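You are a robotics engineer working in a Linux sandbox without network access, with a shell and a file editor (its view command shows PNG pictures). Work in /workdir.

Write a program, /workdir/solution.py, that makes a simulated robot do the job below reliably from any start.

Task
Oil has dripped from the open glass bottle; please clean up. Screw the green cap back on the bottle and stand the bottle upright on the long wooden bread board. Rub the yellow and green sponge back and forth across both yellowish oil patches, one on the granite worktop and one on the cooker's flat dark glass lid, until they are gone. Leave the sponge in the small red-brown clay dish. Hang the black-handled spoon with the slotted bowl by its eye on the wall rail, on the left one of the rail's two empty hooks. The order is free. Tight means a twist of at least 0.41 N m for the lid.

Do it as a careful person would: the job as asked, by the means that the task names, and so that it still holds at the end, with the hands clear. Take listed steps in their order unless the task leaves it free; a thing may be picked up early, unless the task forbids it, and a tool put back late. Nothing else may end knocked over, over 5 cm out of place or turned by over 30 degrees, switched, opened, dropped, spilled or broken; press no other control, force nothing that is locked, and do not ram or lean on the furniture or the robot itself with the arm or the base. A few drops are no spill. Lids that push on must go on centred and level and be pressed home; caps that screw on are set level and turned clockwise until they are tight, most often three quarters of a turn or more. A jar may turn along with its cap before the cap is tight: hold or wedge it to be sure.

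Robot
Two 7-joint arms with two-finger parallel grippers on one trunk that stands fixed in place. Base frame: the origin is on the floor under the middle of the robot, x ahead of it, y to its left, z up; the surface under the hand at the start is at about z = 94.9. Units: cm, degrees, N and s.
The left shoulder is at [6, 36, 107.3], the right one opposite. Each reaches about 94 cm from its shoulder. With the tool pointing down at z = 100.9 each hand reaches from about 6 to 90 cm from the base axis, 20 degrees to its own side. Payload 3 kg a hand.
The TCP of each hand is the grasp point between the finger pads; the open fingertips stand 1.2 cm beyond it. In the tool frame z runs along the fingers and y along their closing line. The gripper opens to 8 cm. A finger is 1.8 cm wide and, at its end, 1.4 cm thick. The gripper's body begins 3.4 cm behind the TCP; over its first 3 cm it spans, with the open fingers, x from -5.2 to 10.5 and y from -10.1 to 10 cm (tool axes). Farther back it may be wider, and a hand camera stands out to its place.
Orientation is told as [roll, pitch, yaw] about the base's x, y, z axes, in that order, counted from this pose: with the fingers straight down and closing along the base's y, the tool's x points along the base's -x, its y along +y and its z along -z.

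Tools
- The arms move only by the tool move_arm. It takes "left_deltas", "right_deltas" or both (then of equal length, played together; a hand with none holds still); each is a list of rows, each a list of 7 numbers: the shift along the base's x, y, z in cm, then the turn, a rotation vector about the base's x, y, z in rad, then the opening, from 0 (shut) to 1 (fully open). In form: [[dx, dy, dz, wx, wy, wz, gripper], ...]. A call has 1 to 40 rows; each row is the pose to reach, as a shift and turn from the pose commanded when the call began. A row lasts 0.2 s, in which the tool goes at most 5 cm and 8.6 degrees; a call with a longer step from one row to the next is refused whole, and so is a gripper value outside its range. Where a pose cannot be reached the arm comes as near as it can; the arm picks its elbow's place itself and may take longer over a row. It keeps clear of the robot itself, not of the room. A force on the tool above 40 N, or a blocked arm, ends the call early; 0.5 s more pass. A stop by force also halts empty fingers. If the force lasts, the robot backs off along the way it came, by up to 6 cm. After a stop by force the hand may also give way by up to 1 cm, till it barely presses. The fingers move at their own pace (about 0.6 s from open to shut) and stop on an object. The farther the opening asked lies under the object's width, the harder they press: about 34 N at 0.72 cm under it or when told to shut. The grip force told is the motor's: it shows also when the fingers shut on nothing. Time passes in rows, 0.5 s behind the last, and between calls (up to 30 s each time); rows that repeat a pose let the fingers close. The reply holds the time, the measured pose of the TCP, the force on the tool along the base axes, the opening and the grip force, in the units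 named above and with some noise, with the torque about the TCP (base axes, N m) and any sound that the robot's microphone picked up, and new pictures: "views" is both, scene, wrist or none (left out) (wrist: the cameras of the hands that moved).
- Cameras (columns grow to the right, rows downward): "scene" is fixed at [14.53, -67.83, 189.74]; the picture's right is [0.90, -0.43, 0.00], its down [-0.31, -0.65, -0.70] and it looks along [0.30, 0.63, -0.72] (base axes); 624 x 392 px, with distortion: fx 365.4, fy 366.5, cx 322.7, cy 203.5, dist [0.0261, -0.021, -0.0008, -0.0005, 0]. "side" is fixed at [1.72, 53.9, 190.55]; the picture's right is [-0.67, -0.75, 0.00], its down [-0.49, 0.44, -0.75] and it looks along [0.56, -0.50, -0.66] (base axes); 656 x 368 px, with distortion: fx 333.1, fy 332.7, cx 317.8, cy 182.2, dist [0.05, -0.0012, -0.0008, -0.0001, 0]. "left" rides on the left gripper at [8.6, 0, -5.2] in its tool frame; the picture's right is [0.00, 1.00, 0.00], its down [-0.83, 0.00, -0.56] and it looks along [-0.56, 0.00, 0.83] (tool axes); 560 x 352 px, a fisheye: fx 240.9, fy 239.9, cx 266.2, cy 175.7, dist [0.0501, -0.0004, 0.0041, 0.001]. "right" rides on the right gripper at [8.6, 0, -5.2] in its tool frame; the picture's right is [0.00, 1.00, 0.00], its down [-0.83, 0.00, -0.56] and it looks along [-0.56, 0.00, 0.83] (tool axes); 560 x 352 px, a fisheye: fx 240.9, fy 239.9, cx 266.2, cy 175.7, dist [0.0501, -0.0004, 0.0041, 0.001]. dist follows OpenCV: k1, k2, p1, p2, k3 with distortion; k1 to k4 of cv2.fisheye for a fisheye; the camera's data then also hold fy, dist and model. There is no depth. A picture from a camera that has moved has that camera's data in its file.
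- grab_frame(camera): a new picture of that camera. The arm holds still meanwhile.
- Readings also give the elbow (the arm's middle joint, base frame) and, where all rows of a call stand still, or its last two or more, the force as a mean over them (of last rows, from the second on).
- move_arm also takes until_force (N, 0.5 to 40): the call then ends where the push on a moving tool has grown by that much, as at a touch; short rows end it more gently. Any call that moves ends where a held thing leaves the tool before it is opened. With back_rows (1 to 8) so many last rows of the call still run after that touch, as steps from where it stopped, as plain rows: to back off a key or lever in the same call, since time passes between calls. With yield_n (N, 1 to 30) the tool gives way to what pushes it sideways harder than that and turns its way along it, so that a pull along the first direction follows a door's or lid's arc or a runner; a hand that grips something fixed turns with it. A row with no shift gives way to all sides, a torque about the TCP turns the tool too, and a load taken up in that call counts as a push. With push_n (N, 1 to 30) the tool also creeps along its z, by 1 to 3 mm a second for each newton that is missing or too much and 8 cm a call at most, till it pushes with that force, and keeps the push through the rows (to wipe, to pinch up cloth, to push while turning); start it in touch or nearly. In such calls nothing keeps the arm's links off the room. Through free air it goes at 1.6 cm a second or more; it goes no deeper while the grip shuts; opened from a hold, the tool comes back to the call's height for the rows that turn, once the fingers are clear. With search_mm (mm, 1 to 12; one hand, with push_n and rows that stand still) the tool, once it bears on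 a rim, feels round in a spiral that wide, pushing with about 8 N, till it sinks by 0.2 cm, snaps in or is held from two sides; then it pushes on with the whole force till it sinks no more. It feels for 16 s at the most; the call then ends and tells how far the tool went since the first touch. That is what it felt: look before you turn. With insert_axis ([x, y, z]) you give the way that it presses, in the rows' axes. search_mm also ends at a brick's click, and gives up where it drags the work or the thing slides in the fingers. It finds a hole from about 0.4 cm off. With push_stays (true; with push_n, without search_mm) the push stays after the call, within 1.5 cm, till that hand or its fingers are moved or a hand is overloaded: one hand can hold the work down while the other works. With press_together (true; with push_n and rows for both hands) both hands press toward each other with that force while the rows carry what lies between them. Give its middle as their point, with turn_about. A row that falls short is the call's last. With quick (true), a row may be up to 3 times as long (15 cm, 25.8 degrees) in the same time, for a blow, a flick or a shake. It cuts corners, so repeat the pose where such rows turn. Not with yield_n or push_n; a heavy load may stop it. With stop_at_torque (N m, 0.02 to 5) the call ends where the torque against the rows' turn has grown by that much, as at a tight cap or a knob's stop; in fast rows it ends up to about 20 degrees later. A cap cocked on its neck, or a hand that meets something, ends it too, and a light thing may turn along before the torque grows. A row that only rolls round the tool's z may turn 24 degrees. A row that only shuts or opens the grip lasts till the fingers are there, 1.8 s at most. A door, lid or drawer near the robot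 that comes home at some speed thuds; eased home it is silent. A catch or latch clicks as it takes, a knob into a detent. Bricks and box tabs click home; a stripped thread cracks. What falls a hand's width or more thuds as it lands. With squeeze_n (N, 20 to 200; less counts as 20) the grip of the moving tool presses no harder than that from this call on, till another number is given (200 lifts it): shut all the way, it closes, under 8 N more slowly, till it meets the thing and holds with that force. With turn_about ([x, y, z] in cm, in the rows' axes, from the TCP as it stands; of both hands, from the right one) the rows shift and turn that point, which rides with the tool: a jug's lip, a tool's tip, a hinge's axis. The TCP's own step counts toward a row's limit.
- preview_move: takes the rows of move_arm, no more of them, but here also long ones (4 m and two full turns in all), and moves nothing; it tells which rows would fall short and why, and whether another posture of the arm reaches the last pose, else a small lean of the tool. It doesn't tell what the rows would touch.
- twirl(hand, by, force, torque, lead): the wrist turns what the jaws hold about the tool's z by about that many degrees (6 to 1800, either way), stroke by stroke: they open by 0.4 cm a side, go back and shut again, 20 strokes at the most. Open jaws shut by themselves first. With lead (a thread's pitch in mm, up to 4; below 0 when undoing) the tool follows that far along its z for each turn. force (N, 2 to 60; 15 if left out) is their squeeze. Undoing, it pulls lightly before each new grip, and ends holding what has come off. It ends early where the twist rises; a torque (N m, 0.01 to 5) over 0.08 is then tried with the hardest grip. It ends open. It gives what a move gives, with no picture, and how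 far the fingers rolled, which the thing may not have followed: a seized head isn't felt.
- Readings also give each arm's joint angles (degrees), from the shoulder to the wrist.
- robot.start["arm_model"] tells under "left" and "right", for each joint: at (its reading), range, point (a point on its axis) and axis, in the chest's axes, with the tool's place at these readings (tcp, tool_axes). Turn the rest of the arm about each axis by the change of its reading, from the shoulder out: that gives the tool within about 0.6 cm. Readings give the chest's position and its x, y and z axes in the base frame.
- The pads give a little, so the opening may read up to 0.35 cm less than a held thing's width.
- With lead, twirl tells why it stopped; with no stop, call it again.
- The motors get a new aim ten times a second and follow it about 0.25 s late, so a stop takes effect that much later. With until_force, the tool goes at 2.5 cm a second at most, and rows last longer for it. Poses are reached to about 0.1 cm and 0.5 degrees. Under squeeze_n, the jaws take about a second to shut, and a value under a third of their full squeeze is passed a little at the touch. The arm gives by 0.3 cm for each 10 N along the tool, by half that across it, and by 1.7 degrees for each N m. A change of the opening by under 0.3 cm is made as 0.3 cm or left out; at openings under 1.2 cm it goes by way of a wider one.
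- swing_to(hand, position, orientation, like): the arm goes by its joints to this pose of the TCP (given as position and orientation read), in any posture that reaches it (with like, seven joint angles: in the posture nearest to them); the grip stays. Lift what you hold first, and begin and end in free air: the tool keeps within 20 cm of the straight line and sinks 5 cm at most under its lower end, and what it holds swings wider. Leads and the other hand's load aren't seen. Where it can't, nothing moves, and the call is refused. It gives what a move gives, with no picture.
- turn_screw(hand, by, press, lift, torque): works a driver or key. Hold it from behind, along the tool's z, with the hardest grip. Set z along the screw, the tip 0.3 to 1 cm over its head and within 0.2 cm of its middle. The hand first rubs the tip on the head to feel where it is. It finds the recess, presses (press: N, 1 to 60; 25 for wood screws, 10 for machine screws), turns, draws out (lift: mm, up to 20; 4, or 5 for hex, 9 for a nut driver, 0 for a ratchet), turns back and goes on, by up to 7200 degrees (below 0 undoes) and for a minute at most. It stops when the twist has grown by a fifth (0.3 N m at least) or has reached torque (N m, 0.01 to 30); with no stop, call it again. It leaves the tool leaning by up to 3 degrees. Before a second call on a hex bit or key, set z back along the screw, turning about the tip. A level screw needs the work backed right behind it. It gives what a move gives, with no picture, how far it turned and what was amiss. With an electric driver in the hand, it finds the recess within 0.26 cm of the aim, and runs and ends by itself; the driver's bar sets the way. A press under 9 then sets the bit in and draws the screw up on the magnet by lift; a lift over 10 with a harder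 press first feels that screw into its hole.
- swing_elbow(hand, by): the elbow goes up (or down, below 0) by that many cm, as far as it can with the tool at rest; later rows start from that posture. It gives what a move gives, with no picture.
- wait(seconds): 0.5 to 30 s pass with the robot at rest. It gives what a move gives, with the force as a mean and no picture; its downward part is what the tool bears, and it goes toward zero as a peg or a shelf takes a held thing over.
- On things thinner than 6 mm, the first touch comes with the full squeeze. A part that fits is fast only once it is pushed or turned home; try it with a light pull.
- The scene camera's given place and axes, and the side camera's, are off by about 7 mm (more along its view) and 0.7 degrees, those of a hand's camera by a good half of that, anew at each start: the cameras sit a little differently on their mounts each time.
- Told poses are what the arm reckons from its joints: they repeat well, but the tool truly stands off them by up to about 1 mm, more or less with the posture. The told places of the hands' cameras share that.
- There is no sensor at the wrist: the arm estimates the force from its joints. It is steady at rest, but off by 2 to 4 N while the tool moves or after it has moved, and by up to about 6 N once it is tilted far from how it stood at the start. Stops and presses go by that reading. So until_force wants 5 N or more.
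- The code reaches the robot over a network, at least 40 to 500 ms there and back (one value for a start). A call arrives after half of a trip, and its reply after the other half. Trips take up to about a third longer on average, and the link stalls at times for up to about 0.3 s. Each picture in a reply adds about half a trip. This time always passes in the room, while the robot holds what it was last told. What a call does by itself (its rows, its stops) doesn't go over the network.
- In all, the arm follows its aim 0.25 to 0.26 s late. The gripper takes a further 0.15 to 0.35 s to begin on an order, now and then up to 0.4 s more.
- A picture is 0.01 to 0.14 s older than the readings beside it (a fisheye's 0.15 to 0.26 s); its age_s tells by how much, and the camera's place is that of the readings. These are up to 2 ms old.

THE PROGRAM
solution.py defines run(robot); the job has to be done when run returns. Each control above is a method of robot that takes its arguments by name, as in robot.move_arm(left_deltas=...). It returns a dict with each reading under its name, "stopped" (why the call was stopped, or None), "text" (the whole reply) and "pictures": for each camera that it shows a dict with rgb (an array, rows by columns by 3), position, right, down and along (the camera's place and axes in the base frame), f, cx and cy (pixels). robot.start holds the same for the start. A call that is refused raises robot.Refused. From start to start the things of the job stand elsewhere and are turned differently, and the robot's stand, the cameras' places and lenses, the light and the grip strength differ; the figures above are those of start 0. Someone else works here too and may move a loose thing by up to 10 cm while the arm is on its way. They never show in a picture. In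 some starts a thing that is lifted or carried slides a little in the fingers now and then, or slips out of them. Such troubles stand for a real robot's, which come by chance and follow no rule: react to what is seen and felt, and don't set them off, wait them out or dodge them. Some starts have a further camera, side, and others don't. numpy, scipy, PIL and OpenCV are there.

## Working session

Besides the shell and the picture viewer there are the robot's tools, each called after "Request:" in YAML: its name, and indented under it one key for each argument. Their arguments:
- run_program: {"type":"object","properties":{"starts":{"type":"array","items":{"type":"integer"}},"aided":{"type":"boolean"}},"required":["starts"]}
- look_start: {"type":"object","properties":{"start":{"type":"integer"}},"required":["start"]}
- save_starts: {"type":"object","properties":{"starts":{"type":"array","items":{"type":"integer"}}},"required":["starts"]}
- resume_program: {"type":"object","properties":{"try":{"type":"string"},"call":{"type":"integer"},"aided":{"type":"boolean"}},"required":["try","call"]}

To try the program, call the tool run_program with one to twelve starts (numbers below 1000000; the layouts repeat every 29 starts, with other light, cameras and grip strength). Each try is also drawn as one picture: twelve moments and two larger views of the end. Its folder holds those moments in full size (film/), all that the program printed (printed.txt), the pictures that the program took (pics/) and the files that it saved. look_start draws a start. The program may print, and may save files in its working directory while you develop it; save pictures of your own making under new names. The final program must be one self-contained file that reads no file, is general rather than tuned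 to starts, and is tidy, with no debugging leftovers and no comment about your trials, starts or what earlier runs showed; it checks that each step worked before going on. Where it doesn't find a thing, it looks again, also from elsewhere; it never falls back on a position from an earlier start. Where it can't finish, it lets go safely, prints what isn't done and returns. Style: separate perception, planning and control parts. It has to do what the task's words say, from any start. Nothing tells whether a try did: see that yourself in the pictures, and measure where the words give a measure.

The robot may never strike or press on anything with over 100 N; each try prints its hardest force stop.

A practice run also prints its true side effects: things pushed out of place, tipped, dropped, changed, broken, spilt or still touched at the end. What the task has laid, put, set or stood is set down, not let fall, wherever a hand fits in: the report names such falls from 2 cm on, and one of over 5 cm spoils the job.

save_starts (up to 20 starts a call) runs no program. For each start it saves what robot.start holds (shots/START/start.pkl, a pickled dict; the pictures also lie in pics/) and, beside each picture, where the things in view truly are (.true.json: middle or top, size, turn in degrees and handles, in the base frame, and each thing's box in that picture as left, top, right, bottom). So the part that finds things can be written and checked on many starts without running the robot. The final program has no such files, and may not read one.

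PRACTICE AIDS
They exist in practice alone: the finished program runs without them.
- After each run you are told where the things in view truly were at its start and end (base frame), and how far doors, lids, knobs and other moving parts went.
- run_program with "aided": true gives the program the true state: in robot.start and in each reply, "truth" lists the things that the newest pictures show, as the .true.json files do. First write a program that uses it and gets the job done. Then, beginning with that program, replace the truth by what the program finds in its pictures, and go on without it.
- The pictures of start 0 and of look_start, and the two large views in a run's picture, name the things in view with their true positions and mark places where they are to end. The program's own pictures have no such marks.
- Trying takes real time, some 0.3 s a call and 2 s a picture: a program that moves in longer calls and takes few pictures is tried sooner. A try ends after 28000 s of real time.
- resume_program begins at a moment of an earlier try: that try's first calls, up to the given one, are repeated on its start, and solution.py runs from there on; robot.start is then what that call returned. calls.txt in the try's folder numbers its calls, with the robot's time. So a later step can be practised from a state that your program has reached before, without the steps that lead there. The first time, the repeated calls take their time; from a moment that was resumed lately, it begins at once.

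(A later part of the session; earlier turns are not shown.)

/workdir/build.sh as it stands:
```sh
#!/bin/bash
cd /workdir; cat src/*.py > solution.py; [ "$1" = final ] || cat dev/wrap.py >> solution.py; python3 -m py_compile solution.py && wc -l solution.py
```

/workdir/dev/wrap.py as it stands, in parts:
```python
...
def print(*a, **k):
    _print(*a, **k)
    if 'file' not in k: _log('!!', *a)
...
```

View /workdir/v/m.png

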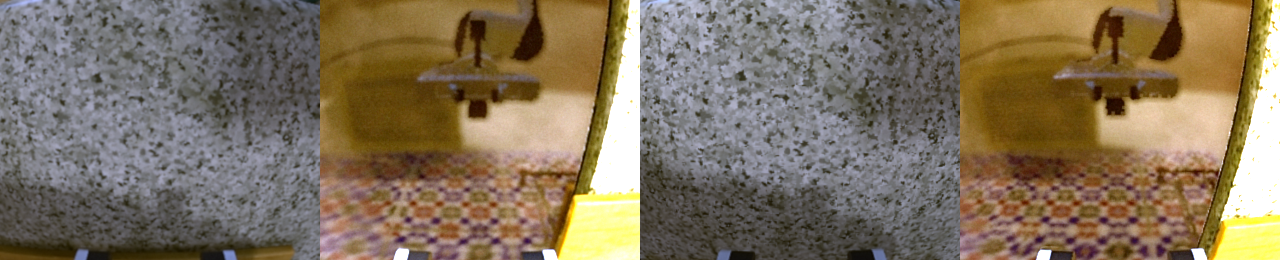

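View /workdir/runs/014_start22122/film.png

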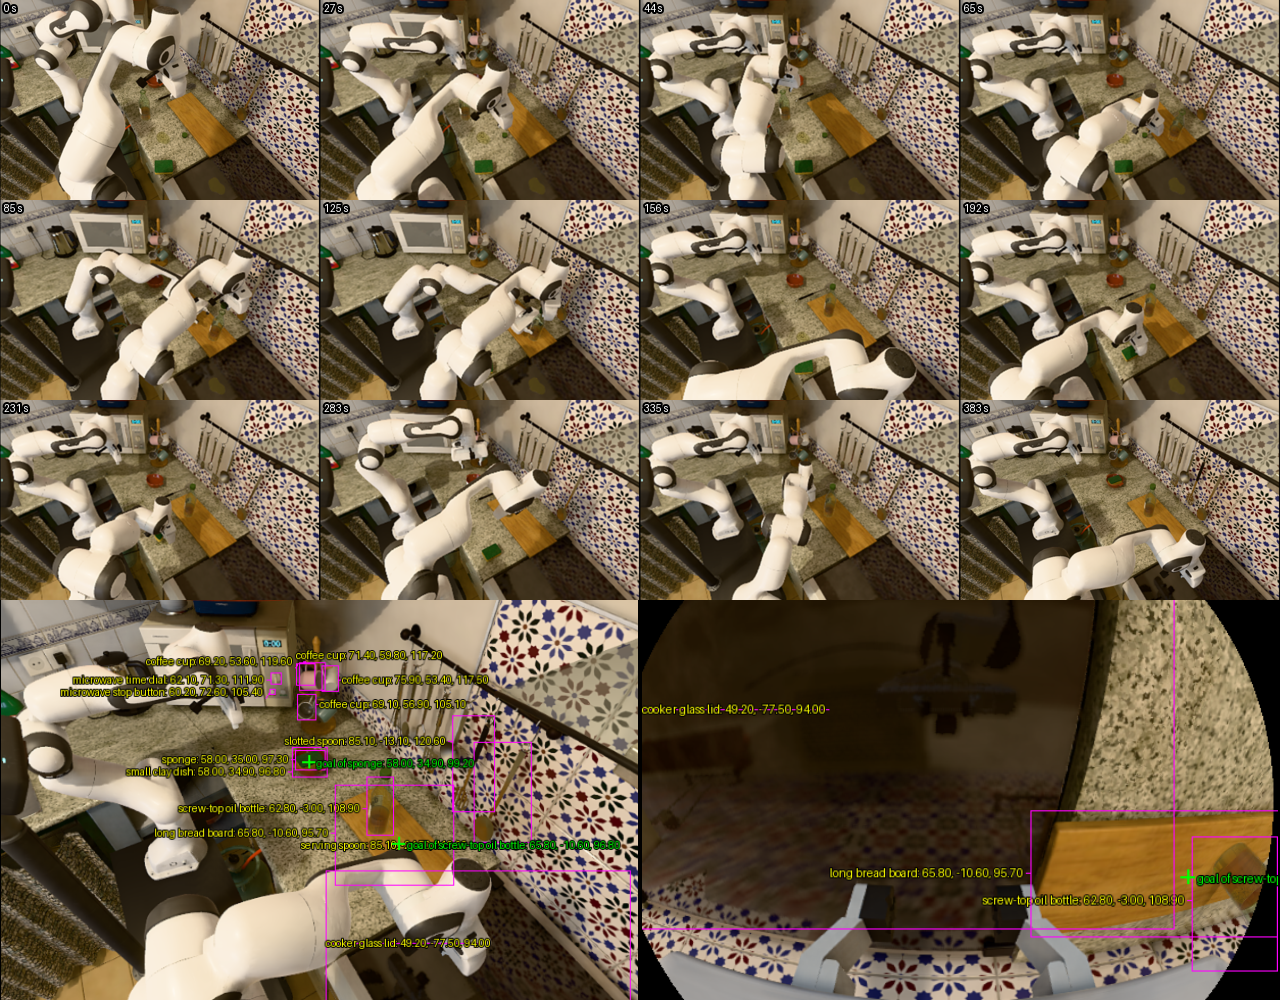

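```bash
cd /workdir && ./build.sh && python3 -c "
import random
random.seed(5)
L=[0,1,2,3,5,6,7,9,17,20,25,27]
S=[29*random.randrange(1100,30000)+l for l in L];print(S,[s%29 for s in S])"
```

```text
1687 solution.py
[623819, 274631, 736776, 372595, 787529, 688002, 831553, 734985, 651502, 535592, 59475, 830471] [0, 1, 2, 3, 5, 6, 7, 9, 17, 20, 25, 27]
```

Request:
run_program:
  starts: [623819,274631,736776,372595,787529,688002,831553,734985,651502,535592,59475,830471]

```text
start 623819: the program ran to its end; ended at 360 s after 130 calls; force stops 0; side effects: none; picture: runs/015_start623819/film.png
truly, at the start (base frame, cm): screw-top oil bottle middle [35.8, 10.4, 107.3], turned -26.0 degrees; long bread board middle [65.9, -10.0, 95.7], turned -90.0 degrees; sponge middle [41.3, -22.3, 96.5]; small clay dish middle [56.4, 34.3, 96.8], turned -94.0 degrees; slotted spoon middle [66.6, 18.0, 95.7], turned -90.0 degrees; tool rail hook 6 top [84.8, -13.0, 137.1], turned -90.0 degrees
truly, at the end (base frame, cm): screw-top oil bottle middle [66.5, 0.2, 108.9], turned -50.0 degrees; long bread board middle [65.9, -10.0, 95.7], turned -90.0 degrees; sponge middle [56.4, 34.3, 97.3]; small clay dish middle [56.4, 34.3, 96.8], turned -94.0 degrees; slotted spoon middle [85.1, -13.1, 120.6], turned 90.0 degrees; tool rail hook 6 top [84.8, -13.0, 137.1], turned -90.0 degrees; cooker glass lid middle [49.1, -77.5, 94.0], turned to -0.0 degrees (shut 0.0, open 90.0); coffee cup middle [69.2, 53.6, 119.6], turned 71.0 degrees; serving spoon middle [85.0, -24.5, 119.6], turned -90.0 degrees; microwave time dial middle [62.1, 71.2, 111.9], turned to -0.0 degrees (shut 0.0, open 330.0); coffee cup middle [69.2, 56.9, 105.1], turned 7.0 degrees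; coffee cup middle [71.5, 59.8, 117.2], turned -58.0 degrees; microwave stop button middle [60.2, 72.6, 105.4], slid to -0.0 (shut 0.0, open 0.3); coffee cup middle [75.9, 53.4, 117.5], turned -164.0 degrees; coffee cup middle [73.2, 52.5, 104.9], turned 137.0 degrees; microwave start button middle [64.2, 70.2, 105.4], slid to -0.0 (shut 0.0, open 0.3)
truly, parts that move: microwave time dial turns from 0 (shut) to 330 (open) degrees: -0 at the start, -0 to -0 on the way, -0 at the end; microwave stop button slides from 0 (shut) to 3 (open) mm: -0 at the start, -0 to -0 on the way, -0 at the end; microwave start button slides from 0 (shut) to 3 (open) mm: -0 at the start, -0 to -0 on the way, -0 at the end; top green drawer slides from 0 (shut) to 390 (open) mm: 0 at the start, 0 to 0 on the way, 0 at the end; cooker glass lid turns from 0 (shut) to 90 (open) degrees: -0 at the start, -0 to -0 on the way, -0 at the end; oven dial turns from 0 (shut) to 240 (open) degrees: 0 at the start, 0 to 0 on the way, 0 at the end; front left burner knob turns from 0 (shut) to 180 (open) degrees: 0 at the start, 0 to 0 on the way, 0 at the end
[]

start 274631: the program ran to its end; ended at 968 s after 333 calls; force stops 7, the hardest at 40 N; side effects: none; picture: runs/015_start274631/film.png
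truly, at the start (base frame, cm): screw-top oil bottle middle [45.3, -23.7, 107.3], turned -69.0 degrees; long bread board middle [70.0, -8.5, 95.7], turned -89.0 degrees; sponge middle [32.2, -24.0, 96.5]; small clay dish middle [56.8, 33.9, 96.8], turned 143.0 degrees; slotted spoon middle [66.6, 18.2, 95.7], turned -90.0 degrees; tool rail hook 6 top [84.8, -13.0, 137.1], turned -90.0 degrees
truly, at the end (base frame, cm): screw-top oil bottle middle [70.0, 3.4, 108.9], turned -74.0 degrees; long bread board middle [70.0, -8.5, 95.7], turned -89.0 degrees; sponge middle [56.8, 34.1, 97.3]; small clay dish middle [56.8, 33.9, 96.8], turned 143.0 degrees; slotted spoon middle [85.0, -12.9, 120.7], turned 101.0 degrees; tool rail hook 6 top [84.8, -13.0, 137.1], turned -90.0 degrees; oven dial middle [26.8, -44.0, 83.2], turned to 0.0 degrees (shut 0.0, open 240.0); coffee cup middle [69.2, 53.6, 119.6], turned 71.0 degrees; cooker glass lid middle [49.1, -77.5, 94.0], turned to -0.0 degrees (shut 0.0, open 90.0); serving spoon middle [85.0, -24.5, 119.6], turned -90.0 degrees; microwave time dial middle [62.1, 71.2, 111.9], turned to -0.0 degrees (shut 0.0, open 330.0); coffee cup middle [69.2, 56.9, 105.1], turned 7.0 degrees; coffee cup middle [71.5, 59.8, 117.2], turned -58.0 degrees; microwave stop button middle [60.2, 72.6, 105.4], slid to -0.0 (shut 0.0, open 0.3); coffee cup middle [75.9, 53.4, 117.5], turned -164.0 degrees; coffee cup middle [73.2, 52.5, 104.9], turned 137.0 degrees
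truly, parts that move: microwave time dial turns from 0 (shut) to 330 (open) degrees: -0 at the start, -0 to -0 on the way, -0 at the end; microwave stop button slides from 0 (shut) to 3 (open) mm: -0 at the start, -0 to -0 on the way, -0 at the end; top green drawer slides from 0 (shut) to 390 (open) mm: 0 at the start, 0 to 0 on the way, 0 at the end; oven dial turns from 0 (shut) to 240 (open) degrees: 0 at the start, 0 to 0 on the way, 0 at the end; cooker glass lid turns from 0 (shut) to 90 (open) degrees: -0 at the start, -0 to -0 on the way, -0 at the end; microwave start button slides from 0 (shut) to 3 (open) mm: -0 at the start, -0 to -0 on the way, -0 at the end; front left burner knob turns from 0 (shut) to 180 (open) degrees: 0 at the start, 0 to 0 on the way, 0 at the end; back left burner knob turns from 0 (shut) to 180 (open) degrees: 0 at the start, 0 to 0 on the way, 0 at the end
Trouble: the right arm didn't get where it was sent: stopped in row 15 (right hand): the force on the tool passed its limit at 40 N (the readings are from after the stop); the commanded pose is now the measured one.
Trouble: the right arm didn't get where it was sent: stopped in row 40 (right hand): the force on the tool passed its limit at 40 N (the readings are from after the stop); the commanded pose is now the measured one.
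Trouble: the right arm didn't get where it was sent: stopped in row 31 (right hand): the force on the tool passed its limit at 40 N (the readings are from after the stop); the commanded pose is now the measured one.
Trouble: the right arm didn't get where it was sent: stopped in row 37 (right hand): the force on the tool passed its limit at 40 N (the readings are from after the stop); the commanded pose is now the measured one.
Trouble: the right arm didn't get where it was sent: stopped in row 8 (right hand): the force on the tool passed its limit at 40 N (the readings are from after the stop); the commanded pose is now the measured one.
Trouble: the right arm didn't get where it was sent: stopped in row 36 (right hand): the force on the tool passed its limit at 40 N (the readings are from after the stop); the commanded pose is now the measured one.
Trouble: the right arm didn't get where it was sent: stopped in row 39 (right hand): the force on the tool passed its limit at 40 N (the readings are from after the stop); the commanded pose is now the measured one.
["the oil isn't wiped up (the right arm didn't get where it was sent: stopped in row 39 (right hand): the force on the tool passed its limit at 40 N (the readings are from after the stop); the commanded pose is now the measured one)"]

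start 736776: the program ran to its end; ended at 383 s after 131 calls; force stops 0; side effects: none; picture: runs/015_start736776/film.png
truly, at the start (base frame, cm): screw-top oil bottle middle [46.3, 9.6, 107.3], turned -1.0 degrees; long bread board middle [70.0, -3.5, 95.7], turned -89.0 degrees; sponge middle [44.3, -19.3, 96.5]; small clay dish middle [44.3, 44.9, 96.8], turned 81.0 degrees; slotted spoon middle [66.6, 23.2, 95.7], turned -90.0 degrees; tool rail hook 6 top [84.8, -8.0, 137.1], turned -90.0 degrees
truly, at the end (base frame, cm): screw-top oil bottle middle [69.7, 8.0, 108.9], turned -28.0 degrees; long bread board middle [70.0, -3.5, 95.7], turned -89.0 degrees; sponge middle [44.3, 44.9, 97.4]; small clay dish middle [44.3, 44.9, 96.8], turned 81.0 degrees; slotted spoon middle [85.0, -8.2, 120.7], turned 102.0 degrees; tool rail hook 6 top [84.8, -8.0, 137.1], turned -90.0 degrees; oven dial middle [26.8, -39.0, 83.2], turned to 0.0 degrees (shut 0.0, open 240.0); cooker glass lid middle [49.2, -72.5, 94.0], turned to -0.0 degrees (shut 0.0, open 90.0); front left burner knob middle [26.8, -52.3, 83.2], turned to 0.0 degrees (shut 0.0, open 180.0); coffee cup middle [69.2, 58.6, 119.6], turned 71.0 degrees; back left burner knob middle [26.8, -59.5, 83.2], turned to 0.0 degrees (shut 0.0, open 180.0); serving spoon middle [85.1, -19.5, 119.6], turned -90.0 degrees; coffee cup middle [69.1, 61.9, 105.1], turned 7.0 degrees; middle burner knob middle [26.8, -66.8, 83.2], turned to 0.0 degrees (shut 0.0, open 180.0); coffee cup middle [71.4, 64.8, 117.2], turned -58.0 degrees
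truly, parts that move: top green drawer slides from 0 (shut) to 390 (open) mm: 0 at the start, 0 to 0 on the way, 0 at the end; oven dial turns from 0 (shut) to 240 (open) degrees: 0 at the start, 0 to 0 on the way, 0 at the end; cooker glass lid turns from 0 (shut) to 90 (open) degrees: -0 at the start, -0 to -0 on the way, -0 at the end; front left burner knob turns from 0 (shut) to 180 (open) degrees: 0 at the start, 0 to 0 on the way, 0 at the end; back left burner knob turns from 0 (shut) to 180 (open) degrees: 0 at the start, 0 to 0 on the way, 0 at the end; middle burner knob turns from 0 (shut) to 180 (open) degrees: 0 at the start, 0 to 0 on the way, 0 at the end; microwave time dial turns from 0 (shut) to 330 (open) degrees: -0 at the start, -0 to -0 on the way, -0 at the end; microwave start button slides from 0 (shut) to 3 (open) mm: -0 at the start, -0 to -0 on the way, -0 at the end
[]

start 372595: the program ran to its end; ended at 394 s after 141 calls; force stops 0; side effects: none; picture: runs/015_start372595/film.png
truly, at the start (base frame, cm): screw-top oil bottle middle [35.6, 7.1, 107.3], turned -29.0 degrees; long bread board middle [65.0, -3.5, 95.7], turned -89.0 degrees; sponge middle [29.0, -21.7, 96.5]; small clay dish middle [37.6, 48.5, 96.8], turned 28.0 degrees; slotted spoon middle [61.6, 23.2, 95.7], turned -90.0 degrees; tool rail hook 6 top [79.8, -8.0, 137.1], turned -90.0 degrees
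truly, at the end (base frame, cm): screw-top oil bottle middle [64.7, 6.2, 108.9], turned -59.0 degrees; long bread board middle [65.0, -3.5, 95.7], turned -89.0 degrees; sponge middle [37.6, 48.6, 97.3]; small clay dish middle [37.6, 48.5, 96.8], turned 28.0 degrees; slotted spoon middle [79.9, -8.1, 120.7], turned 100.0 degrees; tool rail hook 6 top [79.8, -8.0, 137.1], turned -90.0 degrees; coffee cup middle [64.2, 58.6, 119.6], turned 71.0 degrees; oven dial middle [21.8, -39.0, 83.2], turned to 0.0 degrees (shut 0.0, open 240.0); cooker glass lid middle [44.1, -72.5, 94.0], turned to -0.0 degrees (shut 0.0, open 90.0); coffee cup middle [64.2, 61.9, 105.1], turned 7.0 degrees; coffee cup middle [66.5, 64.8, 117.2], turned -58.0 degrees; serving spoon middle [80.0, -19.5, 119.6], turned -90.0 degrees; coffee cup middle [70.9, 58.4, 117.5], turned -164.0 degrees; coffee cup middle [68.2, 57.5, 104.9], turned 137.0 degrees; microwave time dial middle [57.1, 76.2, 111.9], turned to -0.0 degrees (shut 0.0, open 330.0); mug tree middle [68.0, 61.0, 113.5], turned -65.0 degrees
truly, parts that move: microwave stop button slides from 0 (shut) to 3 (open) mm: -0 at the start, -0 to -0 on the way, -0 at the end; microwave start button slides from 0 (shut) to 3 (open) mm: -0 at the start, -0 to -0 on the way, -0 at the end; oven dial turns from 0 (shut) to 240 (open) degrees: 0 at the start, 0 to 0 on the way, 0 at the end; cooker glass lid turns from 0 (shut) to 90 (open) degrees: -0 at the start, -0 to -0 on the way, -0 at the end; microwave time dial turns from 0 (shut) to 330 (open) degrees: -0 at the start, -0 to -0 on the way, -0 at the end; microwave door turns from 0 (shut) to 92 (open) degrees: 0 at the start, 0 to 0 on the way, 0 at the end
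[]

start 787529: the program ran to its end; ended at 916 s after 330 calls; force stops 8, the hardest at 40 N; side effects: none; picture: runs/015_start787529/film.png
truly, at the start (base frame, cm): screw-top oil bottle middle [51.7, 7.6, 107.3], turned -109.0 degrees; long bread board middle [75.0, -8.5, 95.7], turned -89.0 degrees; sponge middle [47.3, -22.9, 96.5]; small clay dish middle [48.3, 41.8, 96.8], turned 156.0 degrees; slotted spoon middle [71.6, 18.2, 95.7], turned -90.0 degrees; tool rail hook 6 top [89.8, -13.0, 137.1], turned -90.0 degrees
truly, at the end (base frame, cm): screw-top oil bottle middle [75.0, 3.0, 108.9], turned -121.0 degrees; long bread board middle [75.0, -8.5, 95.7], turned -89.0 degrees; sponge middle [48.3, 41.9, 97.3]; small clay dish middle [48.3, 41.8, 96.8], turned 156.0 degrees; slotted spoon middle [89.9, -12.9, 120.7], turned 100.0 degrees; tool rail hook 6 top [89.8, -13.0, 137.1], turned -90.0 degrees; oven dial middle [31.8, -44.0, 83.2], turned to 0.0 degrees (shut 0.0, open 240.0); cooker glass lid middle [54.2, -77.5, 94.0], turned to -0.0 degrees (shut 0.0, open 90.0); front left burner knob middle [31.8, -57.3, 83.2], turned to 0.0 degrees (shut 0.0, open 180.0); back left burner knob middle [31.8, -64.5, 83.2], turned to 0.0 degrees (shut 0.0, open 180.0); serving spoon middle [90.1, -24.5, 119.6], turned -90.0 degrees; coffee cup middle [74.2, 53.6, 119.6], turned 71.0 degrees; middle burner knob middle [31.8, -71.8, 83.2], turned to 0.0 degrees (shut 0.0, open 180.0)
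truly, parts that move: top green drawer slides from 0 (shut) to 390 (open) mm: 0 at the start, 0 to 0 on the way, 0 at the end; cooker glass lid turns from 0 (shut) to 90 (open) degrees: -0 at the start, -0 to -0 on the way, -0 at the end; oven dial turns from 0 (shut) to 240 (open) degrees: 0 at the start, 0 to 0 on the way, 0 at the end; front left burner knob turns from 0 (shut) to 180 (open) degrees: 0 at the start, 0 to 0 on the way, 0 at the end; microwave time dial turns from 0 (shut) to 330 (open) degrees: -0 at the start, -0 to -0 on the way, -0 at the end; microwave stop button slides from 0 (shut) to 3 (open) mm: -0 at the start, -0 to -0 on the way, -0 at the end; back left burner knob turns from 0 (shut) to 180 (open) degrees: 0 at the start, 0 to 0 on the way, 0 at the end; middle burner knob turns from 0 (shut) to 180 (open) degrees: 0 at the start, 0 to 0 on the way, 0 at the end
Trouble: the right arm didn't get where it was sent: stopped in row 23 (right hand): the force on the tool passed its limit at 40 N (the readings are from after the stop); the commanded pose is now the measured one.
Trouble: the right arm didn't get where it was sent: stopped in row 2 (right hand): the force on the tool passed its limit at 40 N (the readings are from after the stop); the commanded pose is now the measured one.
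Trouble: the right arm didn't get where it was sent: stopped in row 9 (right hand): the force on the tool passed its limit at 40 N (the readings are from after the stop); the commanded pose is now the measured one.
Trouble: the right arm didn't get where it was sent: stopped in row 27 (right hand): the force on the tool passed its limit at 40 N (the readings are from after the stop); the commanded pose is now the measured one.
Trouble: the right arm didn't get where it was sent: stopped in row 5 (right hand): the force on the tool passed its limit at 40 N (the readings are from after the stop); the commanded pose is now the measured one.
Trouble: the right arm didn't get where it was sent: stopped in row 25 (right hand): the force on the tool passed its limit at 40 N (the readings are from after the stop); the commanded pose is now the measured one.
Trouble: the right arm didn't get where it was sent: stopped in row 9 (right hand): the force on the tool passed its limit at 40 N (the readings are from after the stop); the commanded pose is now the measured one.
["the oil isn't wiped up (the right arm didn't get where it was sent: stopped in row 9 (right hand): the force on the tool passed its limit at 40 N (the readings are from after the stop); the commanded pose is now the measured one)"]

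start 688002: the program ran to its end; ended at 383 s after 130 calls; force stops 0; side effects: none; picture: runs/015_start688002/film.png
truly, at the start (base frame, cm): screw-top oil bottle middle [40.8, 3.3, 107.3], turned 138.0 degrees; long bread board middle [65.0, -8.5, 95.7], turned -89.0 degrees; sponge middle [41.1, -23.0, 96.5]; small clay dish middle [42.2, 35.7, 96.8], turned 8.0 degrees; slotted spoon middle [61.6, 18.2, 95.7], turned -90.0 degrees; tool rail hook 6 top [79.8, -13.0, 137.1], turned -90.0 degrees
truly, at the end (base frame, cm): screw-top oil bottle middle [64.8, 3.0, 108.9], turned 103.0 degrees; long bread board middle [65.0, -8.5, 95.7], turned -89.0 degrees; sponge middle [42.2, 35.7, 97.3]; small clay dish middle [42.2, 35.7, 96.8], turned 8.0 degrees; slotted spoon middle [80.0, -13.0, 120.7], turned 100.0 degrees; tool rail hook 6 top [79.8, -13.0, 137.1], turned -90.0 degrees; coffee cup middle [64.2, 53.6, 119.6], turned 71.0 degrees; cooker glass lid middle [44.1, -77.5, 94.0], turned to -0.0 degrees (shut 0.0, open 90.0); coffee cup middle [64.2, 56.9, 105.1], turned 7.0 degrees; coffee cup middle [66.5, 59.8, 117.2], turned -58.0 degrees; microwave time dial middle [57.1, 71.2, 111.9], turned to -0.0 degrees (shut 0.0, open 330.0); coffee cup middle [70.9, 53.4, 117.5], turned -164.0 degrees; coffee cup middle [68.2, 52.5, 104.9], turned 137.0 degrees; microwave stop button middle [55.2, 72.6, 105.4], slid to -0.0 (shut 0.0, open 0.3); serving spoon middle [80.0, -24.5, 119.6], turned -90.0 degrees; microwave start button middle [59.2, 70.2, 105.4], slid to -0.0 (shut 0.0, open 0.3)
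truly, parts that move: microwave time dial turns from 0 (shut) to 330 (open) degrees: -0 at the start, -0 to -0 on the way, -0 at the end; microwave stop button slides from 0 (shut) to 3 (open) mm: -0 at the start, -0 to -0 on the way, -0 at the end; cooker glass lid turns from 0 (shut) to 90 (open) degrees: -0 at the start, -0 to -0 on the way, -0 at the end; microwave start button slides from 0 (shut) to 3 (open) mm: -0 at the start, -0 to -0 on the way, -0 at the end; oven dial turns from 0 (shut) to 240 (open) degrees: 0 at the start, 0 to 0 on the way, 0 at the end
[]

start 831553: the program ran to its end; ended at 390 s after 131 calls; force stops 0; side effects: none; picture: runs/015_start831553/film.png
truly, at the start (base frame, cm): screw-top oil bottle middle [52.6, 6.3, 107.3], turned 5.0 degrees; long bread board middle [70.0, -3.5, 95.7], turned -89.0 degrees; sponge middle [42.8, -19.7, 96.5]; small clay dish middle [38.4, 28.9, 96.8], turned -124.0 degrees; slotted spoon middle [66.6, 23.2, 95.7], turned -90.0 degrees; tool rail hook 6 top [84.8, -8.0, 137.1], turned -90.0 degrees
truly, at the end (base frame, cm): screw-top oil bottle middle [68.6, 6.1, 108.9], turned -11.0 degrees; long bread board middle [70.0, -3.5, 95.7], turned -89.0 degrees; sponge middle [38.4, 28.7, 97.3]; small clay dish middle [38.4, 28.8, 96.8], turned -124.0 degrees; slotted spoon middle [85.1, -8.1, 120.6], turned 96.0 degrees; tool rail hook 6 top [84.8, -8.0, 137.1], turned -90.0 degrees; oven dial middle [26.8, -39.0, 83.2], turned to 0.0 degrees (shut 0.0, open 240.0); cooker glass lid middle [49.1, -72.5, 94.0], turned to -0.0 degrees (shut 0.0, open 90.0); front left burner knob middle [26.8, -52.3, 83.2], turned to 0.0 degrees (shut 0.0, open 180.0); coffee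 cup middle [69.2, 58.6, 119.6], turned 71.0 degrees; back left burner knob middle [26.8, -59.5, 83.2], turned to 0.0 degrees (shut 0.0, open 180.0); serving spoon middle [85.0, -19.5, 119.6], turned -90.0 degrees; coffee cup middle [69.2, 61.9, 105.1], turned 7.0 degrees; middle burner knob middle [26.8, -66.8, 83.2], turned to 0.0 degrees (shut 0.0, open 180.0); coffee cup middle [71.5, 64.8, 117.2], turned -58.0 degrees
truly, parts that move: oven dial turns from 0 (shut) to 240 (open) degrees: 0 at the start, 0 to 0 on the way, 0 at the end; cooker glass lid turns from 0 (shut) to 90 (open) degrees: -0 at the start, -0 to -0 on the way, -0 at the end; front left burner knob turns from 0 (shut) to 180 (open) degrees: 0 at the start, 0 to 0 on the way, 0 at the end; back left burner knob turns from 0 (shut) to 180 (open) degrees: 0 at the start, 0 to 0 on the way, 0 at the end; middle burner knob turns from 0 (shut) to 180 (open) degrees: 0 at the start, 0 to 0 on the way, 0 at the end
[]

start 734985: the program ran to its end; ended at 352 s after 129 calls; force stops 0; side effects: none; picture: runs/015_start734985/film.png
truly, at the start (base frame, cm): screw-top oil bottle middle [44.0, -22.3, 107.3], turned -80.0 degrees; long bread board middle [70.0, -8.5, 95.7], turned -89.0 degrees; sponge middle [53.0, -27.4, 96.5]; small clay dish middle [43.7, 32.9, 96.8], turned 139.0 degrees; slotted spoon middle [66.6, 18.2, 95.7], turned -90.0 degrees; tool rail hook 6 top [84.8, -13.0, 137.1], turned -90.0 degrees
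truly, at the end (base frame, cm): screw-top oil bottle middle [69.8, 3.1, 108.9], turned -76.0 degrees; long bread board middle [70.0, -8.5, 95.7], turned -89.0 degrees; sponge middle [43.7, 32.9, 97.3]; small clay dish middle [43.7, 32.9, 96.8], turned 139.0 degrees; slotted spoon middle [85.0, -13.0, 120.7], turned 101.0 degrees; tool rail hook 6 top [84.8, -13.0, 137.1], turned -90.0 degrees; cooker glass lid middle [49.2, -77.5, 94.0], turned to -0.0 degrees (shut 0.0, open 90.0); serving spoon middle [85.1, -24.5, 119.6], turned -90.0 degrees; microwave time dial middle [62.1, 71.3, 111.9], turned to -0.0 degrees (shut 0.0, open 330.0); coffee cup middle [69.1, 56.9, 105.1], turned 7.0 degrees; microwave stop button middle [60.2, 72.6, 105.4], slid to -0.0 (shut 0.0, open 0.3); coffee cup middle [73.2, 52.5, 104.9], turned 137.0 degrees; microwave start button middle [64.2, 70.2, 105.4], slid to -0.0 (shut 0.0, open 0.3)
truly, parts that move: microwave time dial turns from 0 (shut) to 330 (open) degrees: -0 at the start, -0 to -0 on the way, -0 at the end; microwave stop button slides from 0 (shut) to 3 (open) mm: -0 at the start, -0 to -0 on the way, -0 at the end; microwave start button slides from 0 (shut) to 3 (open) mm: -0 at the start, -0 to -0 on the way, -0 at the end; top green drawer slides from 0 (shut) to 390 (open) mm: 0 at the start, 0 to 0 on the way, 0 at the end; cooker glass lid turns from 0 (shut) to 90 (open) degrees: -0 at the start, -0 to -0 on the way, -0 at the end; oven dial turns from 0 (shut) to 240 (open) degrees: 0 at the start, 0 to 0 on the way, 0 at the end; front left burner knob turns from 0 (shut) to 180 (open) degrees: 0 at the start, 0 to 0 on the way, 0 at the end
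[]

start 651502: the program ran to its end; ended at 362 s after 129 calls; force stops 0; side effects: none; picture: runs/015_start651502/film.png
truly, at the start (base frame, cm): screw-top oil bottle middle [51.1, 17.5, 107.3], turned -22.0 degrees; long bread board middle [70.0, 1.5, 95.7], turned -89.0 degrees; sponge middle [44.2, -13.0, 96.5]; small clay dish middle [35.3, 39.9, 96.8], turned 137.0 degrees; slotted spoon middle [66.6, 28.2, 95.7], turned -90.0 degrees; tool rail hook 6 top [84.8, -3.0, 137.1], turned -90.0 degrees
truly, at the end (base frame, cm): screw-top oil bottle middle [65.7, -16.3, 108.9], turned -68.0 degrees; long bread board middle [70.0, 1.5, 95.7], turned -89.0 degrees; sponge middle [35.3, 39.9, 97.3]; small clay dish middle [35.3, 39.9, 96.8], turned 137.0 degrees; slotted spoon middle [85.1, -2.8, 120.7], turned 100.0 degrees; tool rail hook 6 top [84.8, -3.0, 137.1], turned -90.0 degrees; lid middle [65.7, -16.3, 120.9], turned -26.0 degrees; oven dial middle [26.8, -34.0, 83.2], turned to 0.0 degrees (shut 0.0, open 240.0); cooker glass lid middle [49.1, -67.5, 94.0], turned to -0.0 degrees (shut 0.0, open 90.0); front left burner knob middle [26.8, -47.3, 83.2], turned to 0.0 degrees (shut 0.0, open 180.0); back left burner knob middle [26.8, -54.5, 83.2], turned to 0.0 degrees (shut 0.0, open 180.0); serving spoon middle [85.0, -14.5, 119.6], turned -90.0 degrees; coffee cup middle [69.2, 63.6, 119.6], turned 71.0 degrees; middle burner knob middle [26.8, -61.8, 83.2], turned to 0.0 degrees (shut 0.0, open 180.0)
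truly, parts that move: top green drawer slides from 0 (shut) to 390 (open) mm: 0 at the start, 0 to 0 on the way, 0 at the end; cooker glass lid turns from 0 (shut) to 90 (open) degrees: -0 at the start, -0 to -0 on the way, -0 at the end; oven dial turns from 0 (shut) to 240 (open) degrees: 0 at the start, 0 to 0 on the way, 0 at the end; front left burner knob turns from 0 (shut) to 180 (open) degrees: 0 at the start, 0 to 0 on the way, 0 at the end; back left burner knob turns from 0 (shut) to 180 (open) degrees: 0 at the start, 0 to 0 on the way, 0 at the end; middle burner knob turns from 0 (shut) to 180 (open) degrees: 0 at the start, 0 to 0 on the way, 0 at the end
[]

start 535592: the program ran to its end; ended at 421 s after 140 calls; force stops 0; side effects: none; picture: runs/015_start535592/film.png
truly, at the start (base frame, cm): screw-top oil bottle middle [34.4, 6.0, 107.3], turned -138.0 degrees; long bread board middle [70.0, -8.5, 95.7], turned -89.0 degrees; sponge middle [33.6, -25.1, 96.5]; small clay dish middle [49.4, 42.5, 96.8], turned 142.0 degrees; slotted spoon middle [66.6, 18.2, 95.7], turned -90.0 degrees; tool rail hook 6 top [84.8, -13.0, 137.1], turned -90.0 degrees
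truly, at the end (base frame, cm): screw-top oil bottle middle [69.8, 3.2, 108.9], turned -166.0 degrees; long bread board middle [70.0, -8.5, 95.7], turned -89.0 degrees; sponge middle [49.4, 42.6, 97.3]; small clay dish middle [49.4, 42.5, 96.8], turned 142.0 degrees; slotted spoon middle [85.0, -12.7, 120.7], turned 100.0 degrees; tool rail hook 6 top [84.8, -13.0, 137.1], turned -90.0 degrees; oven dial middle [26.8, -44.0, 83.2], turned to 0.0 degrees (shut 0.0, open 240.0); cooker glass lid middle [49.2, -77.5, 94.0], turned to -0.0 degrees (shut 0.0, open 90.0); coffee cup middle [69.2, 53.6, 119.6], turned 71.0 degrees; serving spoon middle [85.1, -24.5, 119.6], turned -90.0 degrees; microwave time dial middle [62.1, 71.3, 111.9], turned to -0.0 degrees (shut 0.0, open 330.0); coffee cup middle [69.1, 56.9, 105.1], turned 7.0 degrees; coffee cup middle [71.4, 59.8, 117.2], turned -58.0 degrees; microwave stop button middle [60.2, 72.6, 105.4], slid to -0.0 (shut 0.0, open 0.3); coffee cup middle [75.9, 53.4, 117.5], turned -164.0 degrees; coffee cup middle [73.2, 52.5, 104.9], turned 137.0 degrees
truly, parts that move: microwave stop button slides from 0 (shut) to 3 (open) mm: -0 at the start, -0 to -0 on the way, -0 at the end; microwave start button slides from 0 (shut) to 3 (open) mm: -0 at the start, -0 to -0 on the way, -0 at the end; top green drawer slides from 0 (shut) to 390 (open) mm: 0 at the start, 0 to 0 on the way, 0 at the end; oven dial turns from 0 (shut) to 240 (open) degrees: 0 at the start, 0 to 0 on the way, 0 at the end; cooker glass lid turns from 0 (shut) to 90 (open) degrees: -0 at the start, -0 to -0 on the way, -0 at the end; microwave time dial turns from 0 (shut) to 330 (open) degrees: -0 at the start, -0 to -0 on the way, -0 at the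 end; front left burner knob turns from 0 (shut) to 180 (open) degrees: 0 at the start, 0 to 0 on the way, 0 at the end; back left burner knob turns from 0 (shut) to 180 (open) degrees: 0 at the start, 0 to 0 on the way, 0 at the end
[]

start 59475: the program ran to its end; ended at 362 s after 130 calls; force stops 0; side effects: none; picture: runs/015_start59475/film.png
truly, at the start (base frame, cm): screw-top oil bottle middle [36.0, -11.9, 107.3], turned 94.0 degrees; long bread board middle [70.0, 1.5, 95.7], turned -89.0 degrees; sponge middle [52.9, -15.1, 96.5]; small clay dish middle [52.5, 53.1, 96.8], turned 106.0 degrees; slotted spoon middle [66.6, 28.2, 95.7], turned -90.0 degrees; tool rail hook 6 top [84.8, -3.0, 137.1], turned -90.0 degrees
truly, at the end (base frame, cm): screw-top oil bottle middle [70.1, -16.1, 108.9], turned 63.0 degrees; long bread board middle [70.0, 1.5, 95.7], turned -89.0 degrees; sponge middle [52.5, 52.9, 97.3]; small clay dish middle [52.5, 53.0, 96.8], turned 106.0 degrees; slotted spoon middle [85.1, -3.0, 120.7], turned 100.0 degrees; tool rail hook 6 top [84.8, -3.0, 137.1], turned -90.0 degrees; lid middle [70.1, -16.1, 120.9], turned -38.0 degrees; oven dial middle [26.8, -34.0, 83.2], turned to 0.0 degrees (shut 0.0, open 240.0); cooker glass lid middle [49.1, -67.5, 94.0], turned to -0.0 degrees (shut 0.0, open 90.0); serving spoon middle [85.0, -14.5, 119.6], turned -90.0 degrees; coffee cup middle [69.2, 63.6, 119.6], turned 71.0 degrees
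truly, parts that move: oven dial turns from 0 (shut) to 240 (open) degrees: 0 at the start, 0 to 0 on the way, 0 at the end; top green drawer slides from 0 (shut) to 390 (open) mm: 0 at the start, 0 to 0 on the way, 0 at the end; cooker glass lid turns from 0 (shut) to 90 (open) degrees: -0 at the start, -0 to -0 on the way, -0 at the end; microwave start button slides from 0 (shut) to 3 (open) mm: -0 at the start, -0 to -0 on the way, -0 at the end; microwave stop button slides from 0 (shut) to 3 (open) mm: -0 at the start, -0 to -0 on the way, -0 at the end; microwave time dial turns from 0 (shut) to 330 (open) degrees: -0 at the start, -0 to -0 on the way, -0 at the end
[]

start 830471: the program ran to its end; ended at 380 s after 131 calls; force stops 0; side effects: none; picture: runs/015_start830471/film.png
truly, at the start (base frame, cm): screw-top oil bottle middle [40.3, 16.9, 107.3], turned -64.0 degrees; long bread board middle [70.0, -3.5, 95.7], turned -89.0 degrees; sponge middle [40.1, -18.4, 96.5]; small clay dish middle [50.6, 45.8, 96.8], turned 169.0 degrees; slotted spoon middle [66.6, 23.2, 95.7], turned -90.0 degrees; tool rail hook 6 top [84.8, -8.0, 137.1], turned -90.0 degrees
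truly, at the end (base frame, cm): screw-top oil bottle middle [69.6, 6.4, 108.9], turned -92.0 degrees; long bread board middle [70.0, -3.5, 95.7], turned -89.0 degrees; sponge middle [50.6, 45.9, 97.3]; small clay dish middle [50.6, 45.8, 96.8], turned 169.0 degrees; slotted spoon middle [85.0, -7.7, 120.7], turned 100.0 degrees; tool rail hook 6 top [84.8, -8.0, 137.1], turned -90.0 degrees; oven dial middle [26.8, -39.0, 83.2], turned to 0.0 degrees (shut 0.0, open 240.0); cooker glass lid middle [49.2, -72.5, 94.0], turned to -0.0 degrees (shut 0.0, open 90.0); front left burner knob middle [26.8, -52.3, 83.2], turned to 0.0 degrees (shut 0.0, open 180.0); back left burner knob middle [26.8, -59.5, 83.2], turned to 0.0 degrees (shut 0.0, open 180.0); serving spoon middle [85.1, -19.5, 119.6], turned -90.0 degrees; coffee cup middle [69.1, 61.9, 105.1], turned 7.0 degrees; middle burner knob middle [26.8, -66.8, 83.2], turned to 0.0 degrees (shut 0.0, open 180.0)
truly, parts that move: top green drawer slides from 0 (shut) to 390 (open) mm: 0 at the start, 0 to 0 on the way, 0 at the end; cooker glass lid turns from 0 (shut) to 90 (open) degrees: -0 at the start, -0 to -0 on the way, -0 at the end; middle burner knob turns from 0 (shut) to 180 (open) degrees: 0 at the start, 0 to 0 on the way, 0 at the end; microwave start button slides from 0 (shut) to 3 (open) mm: -0 at the start, -0 to -0 on the way, -0 at the end; microwave time dial turns from 0 (shut) to 330 (open) degrees: -0 at the start, -0 to -0 on the way, -0 at the end; microwave stop button slides from 0 (shut) to 3 (open) mm: -0 at the start, -0 to -0 on the way, -0 at the end; oven dial turns from 0 (shut) to 240 (open) degrees: 0 at the start, 0 to 0 on the way, 0 at the end; front left burner knob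 turns from 0 (shut) to 180 (open) degrees: 0 at the start, 0 to 0 on the way, 0 at the end
[]
```

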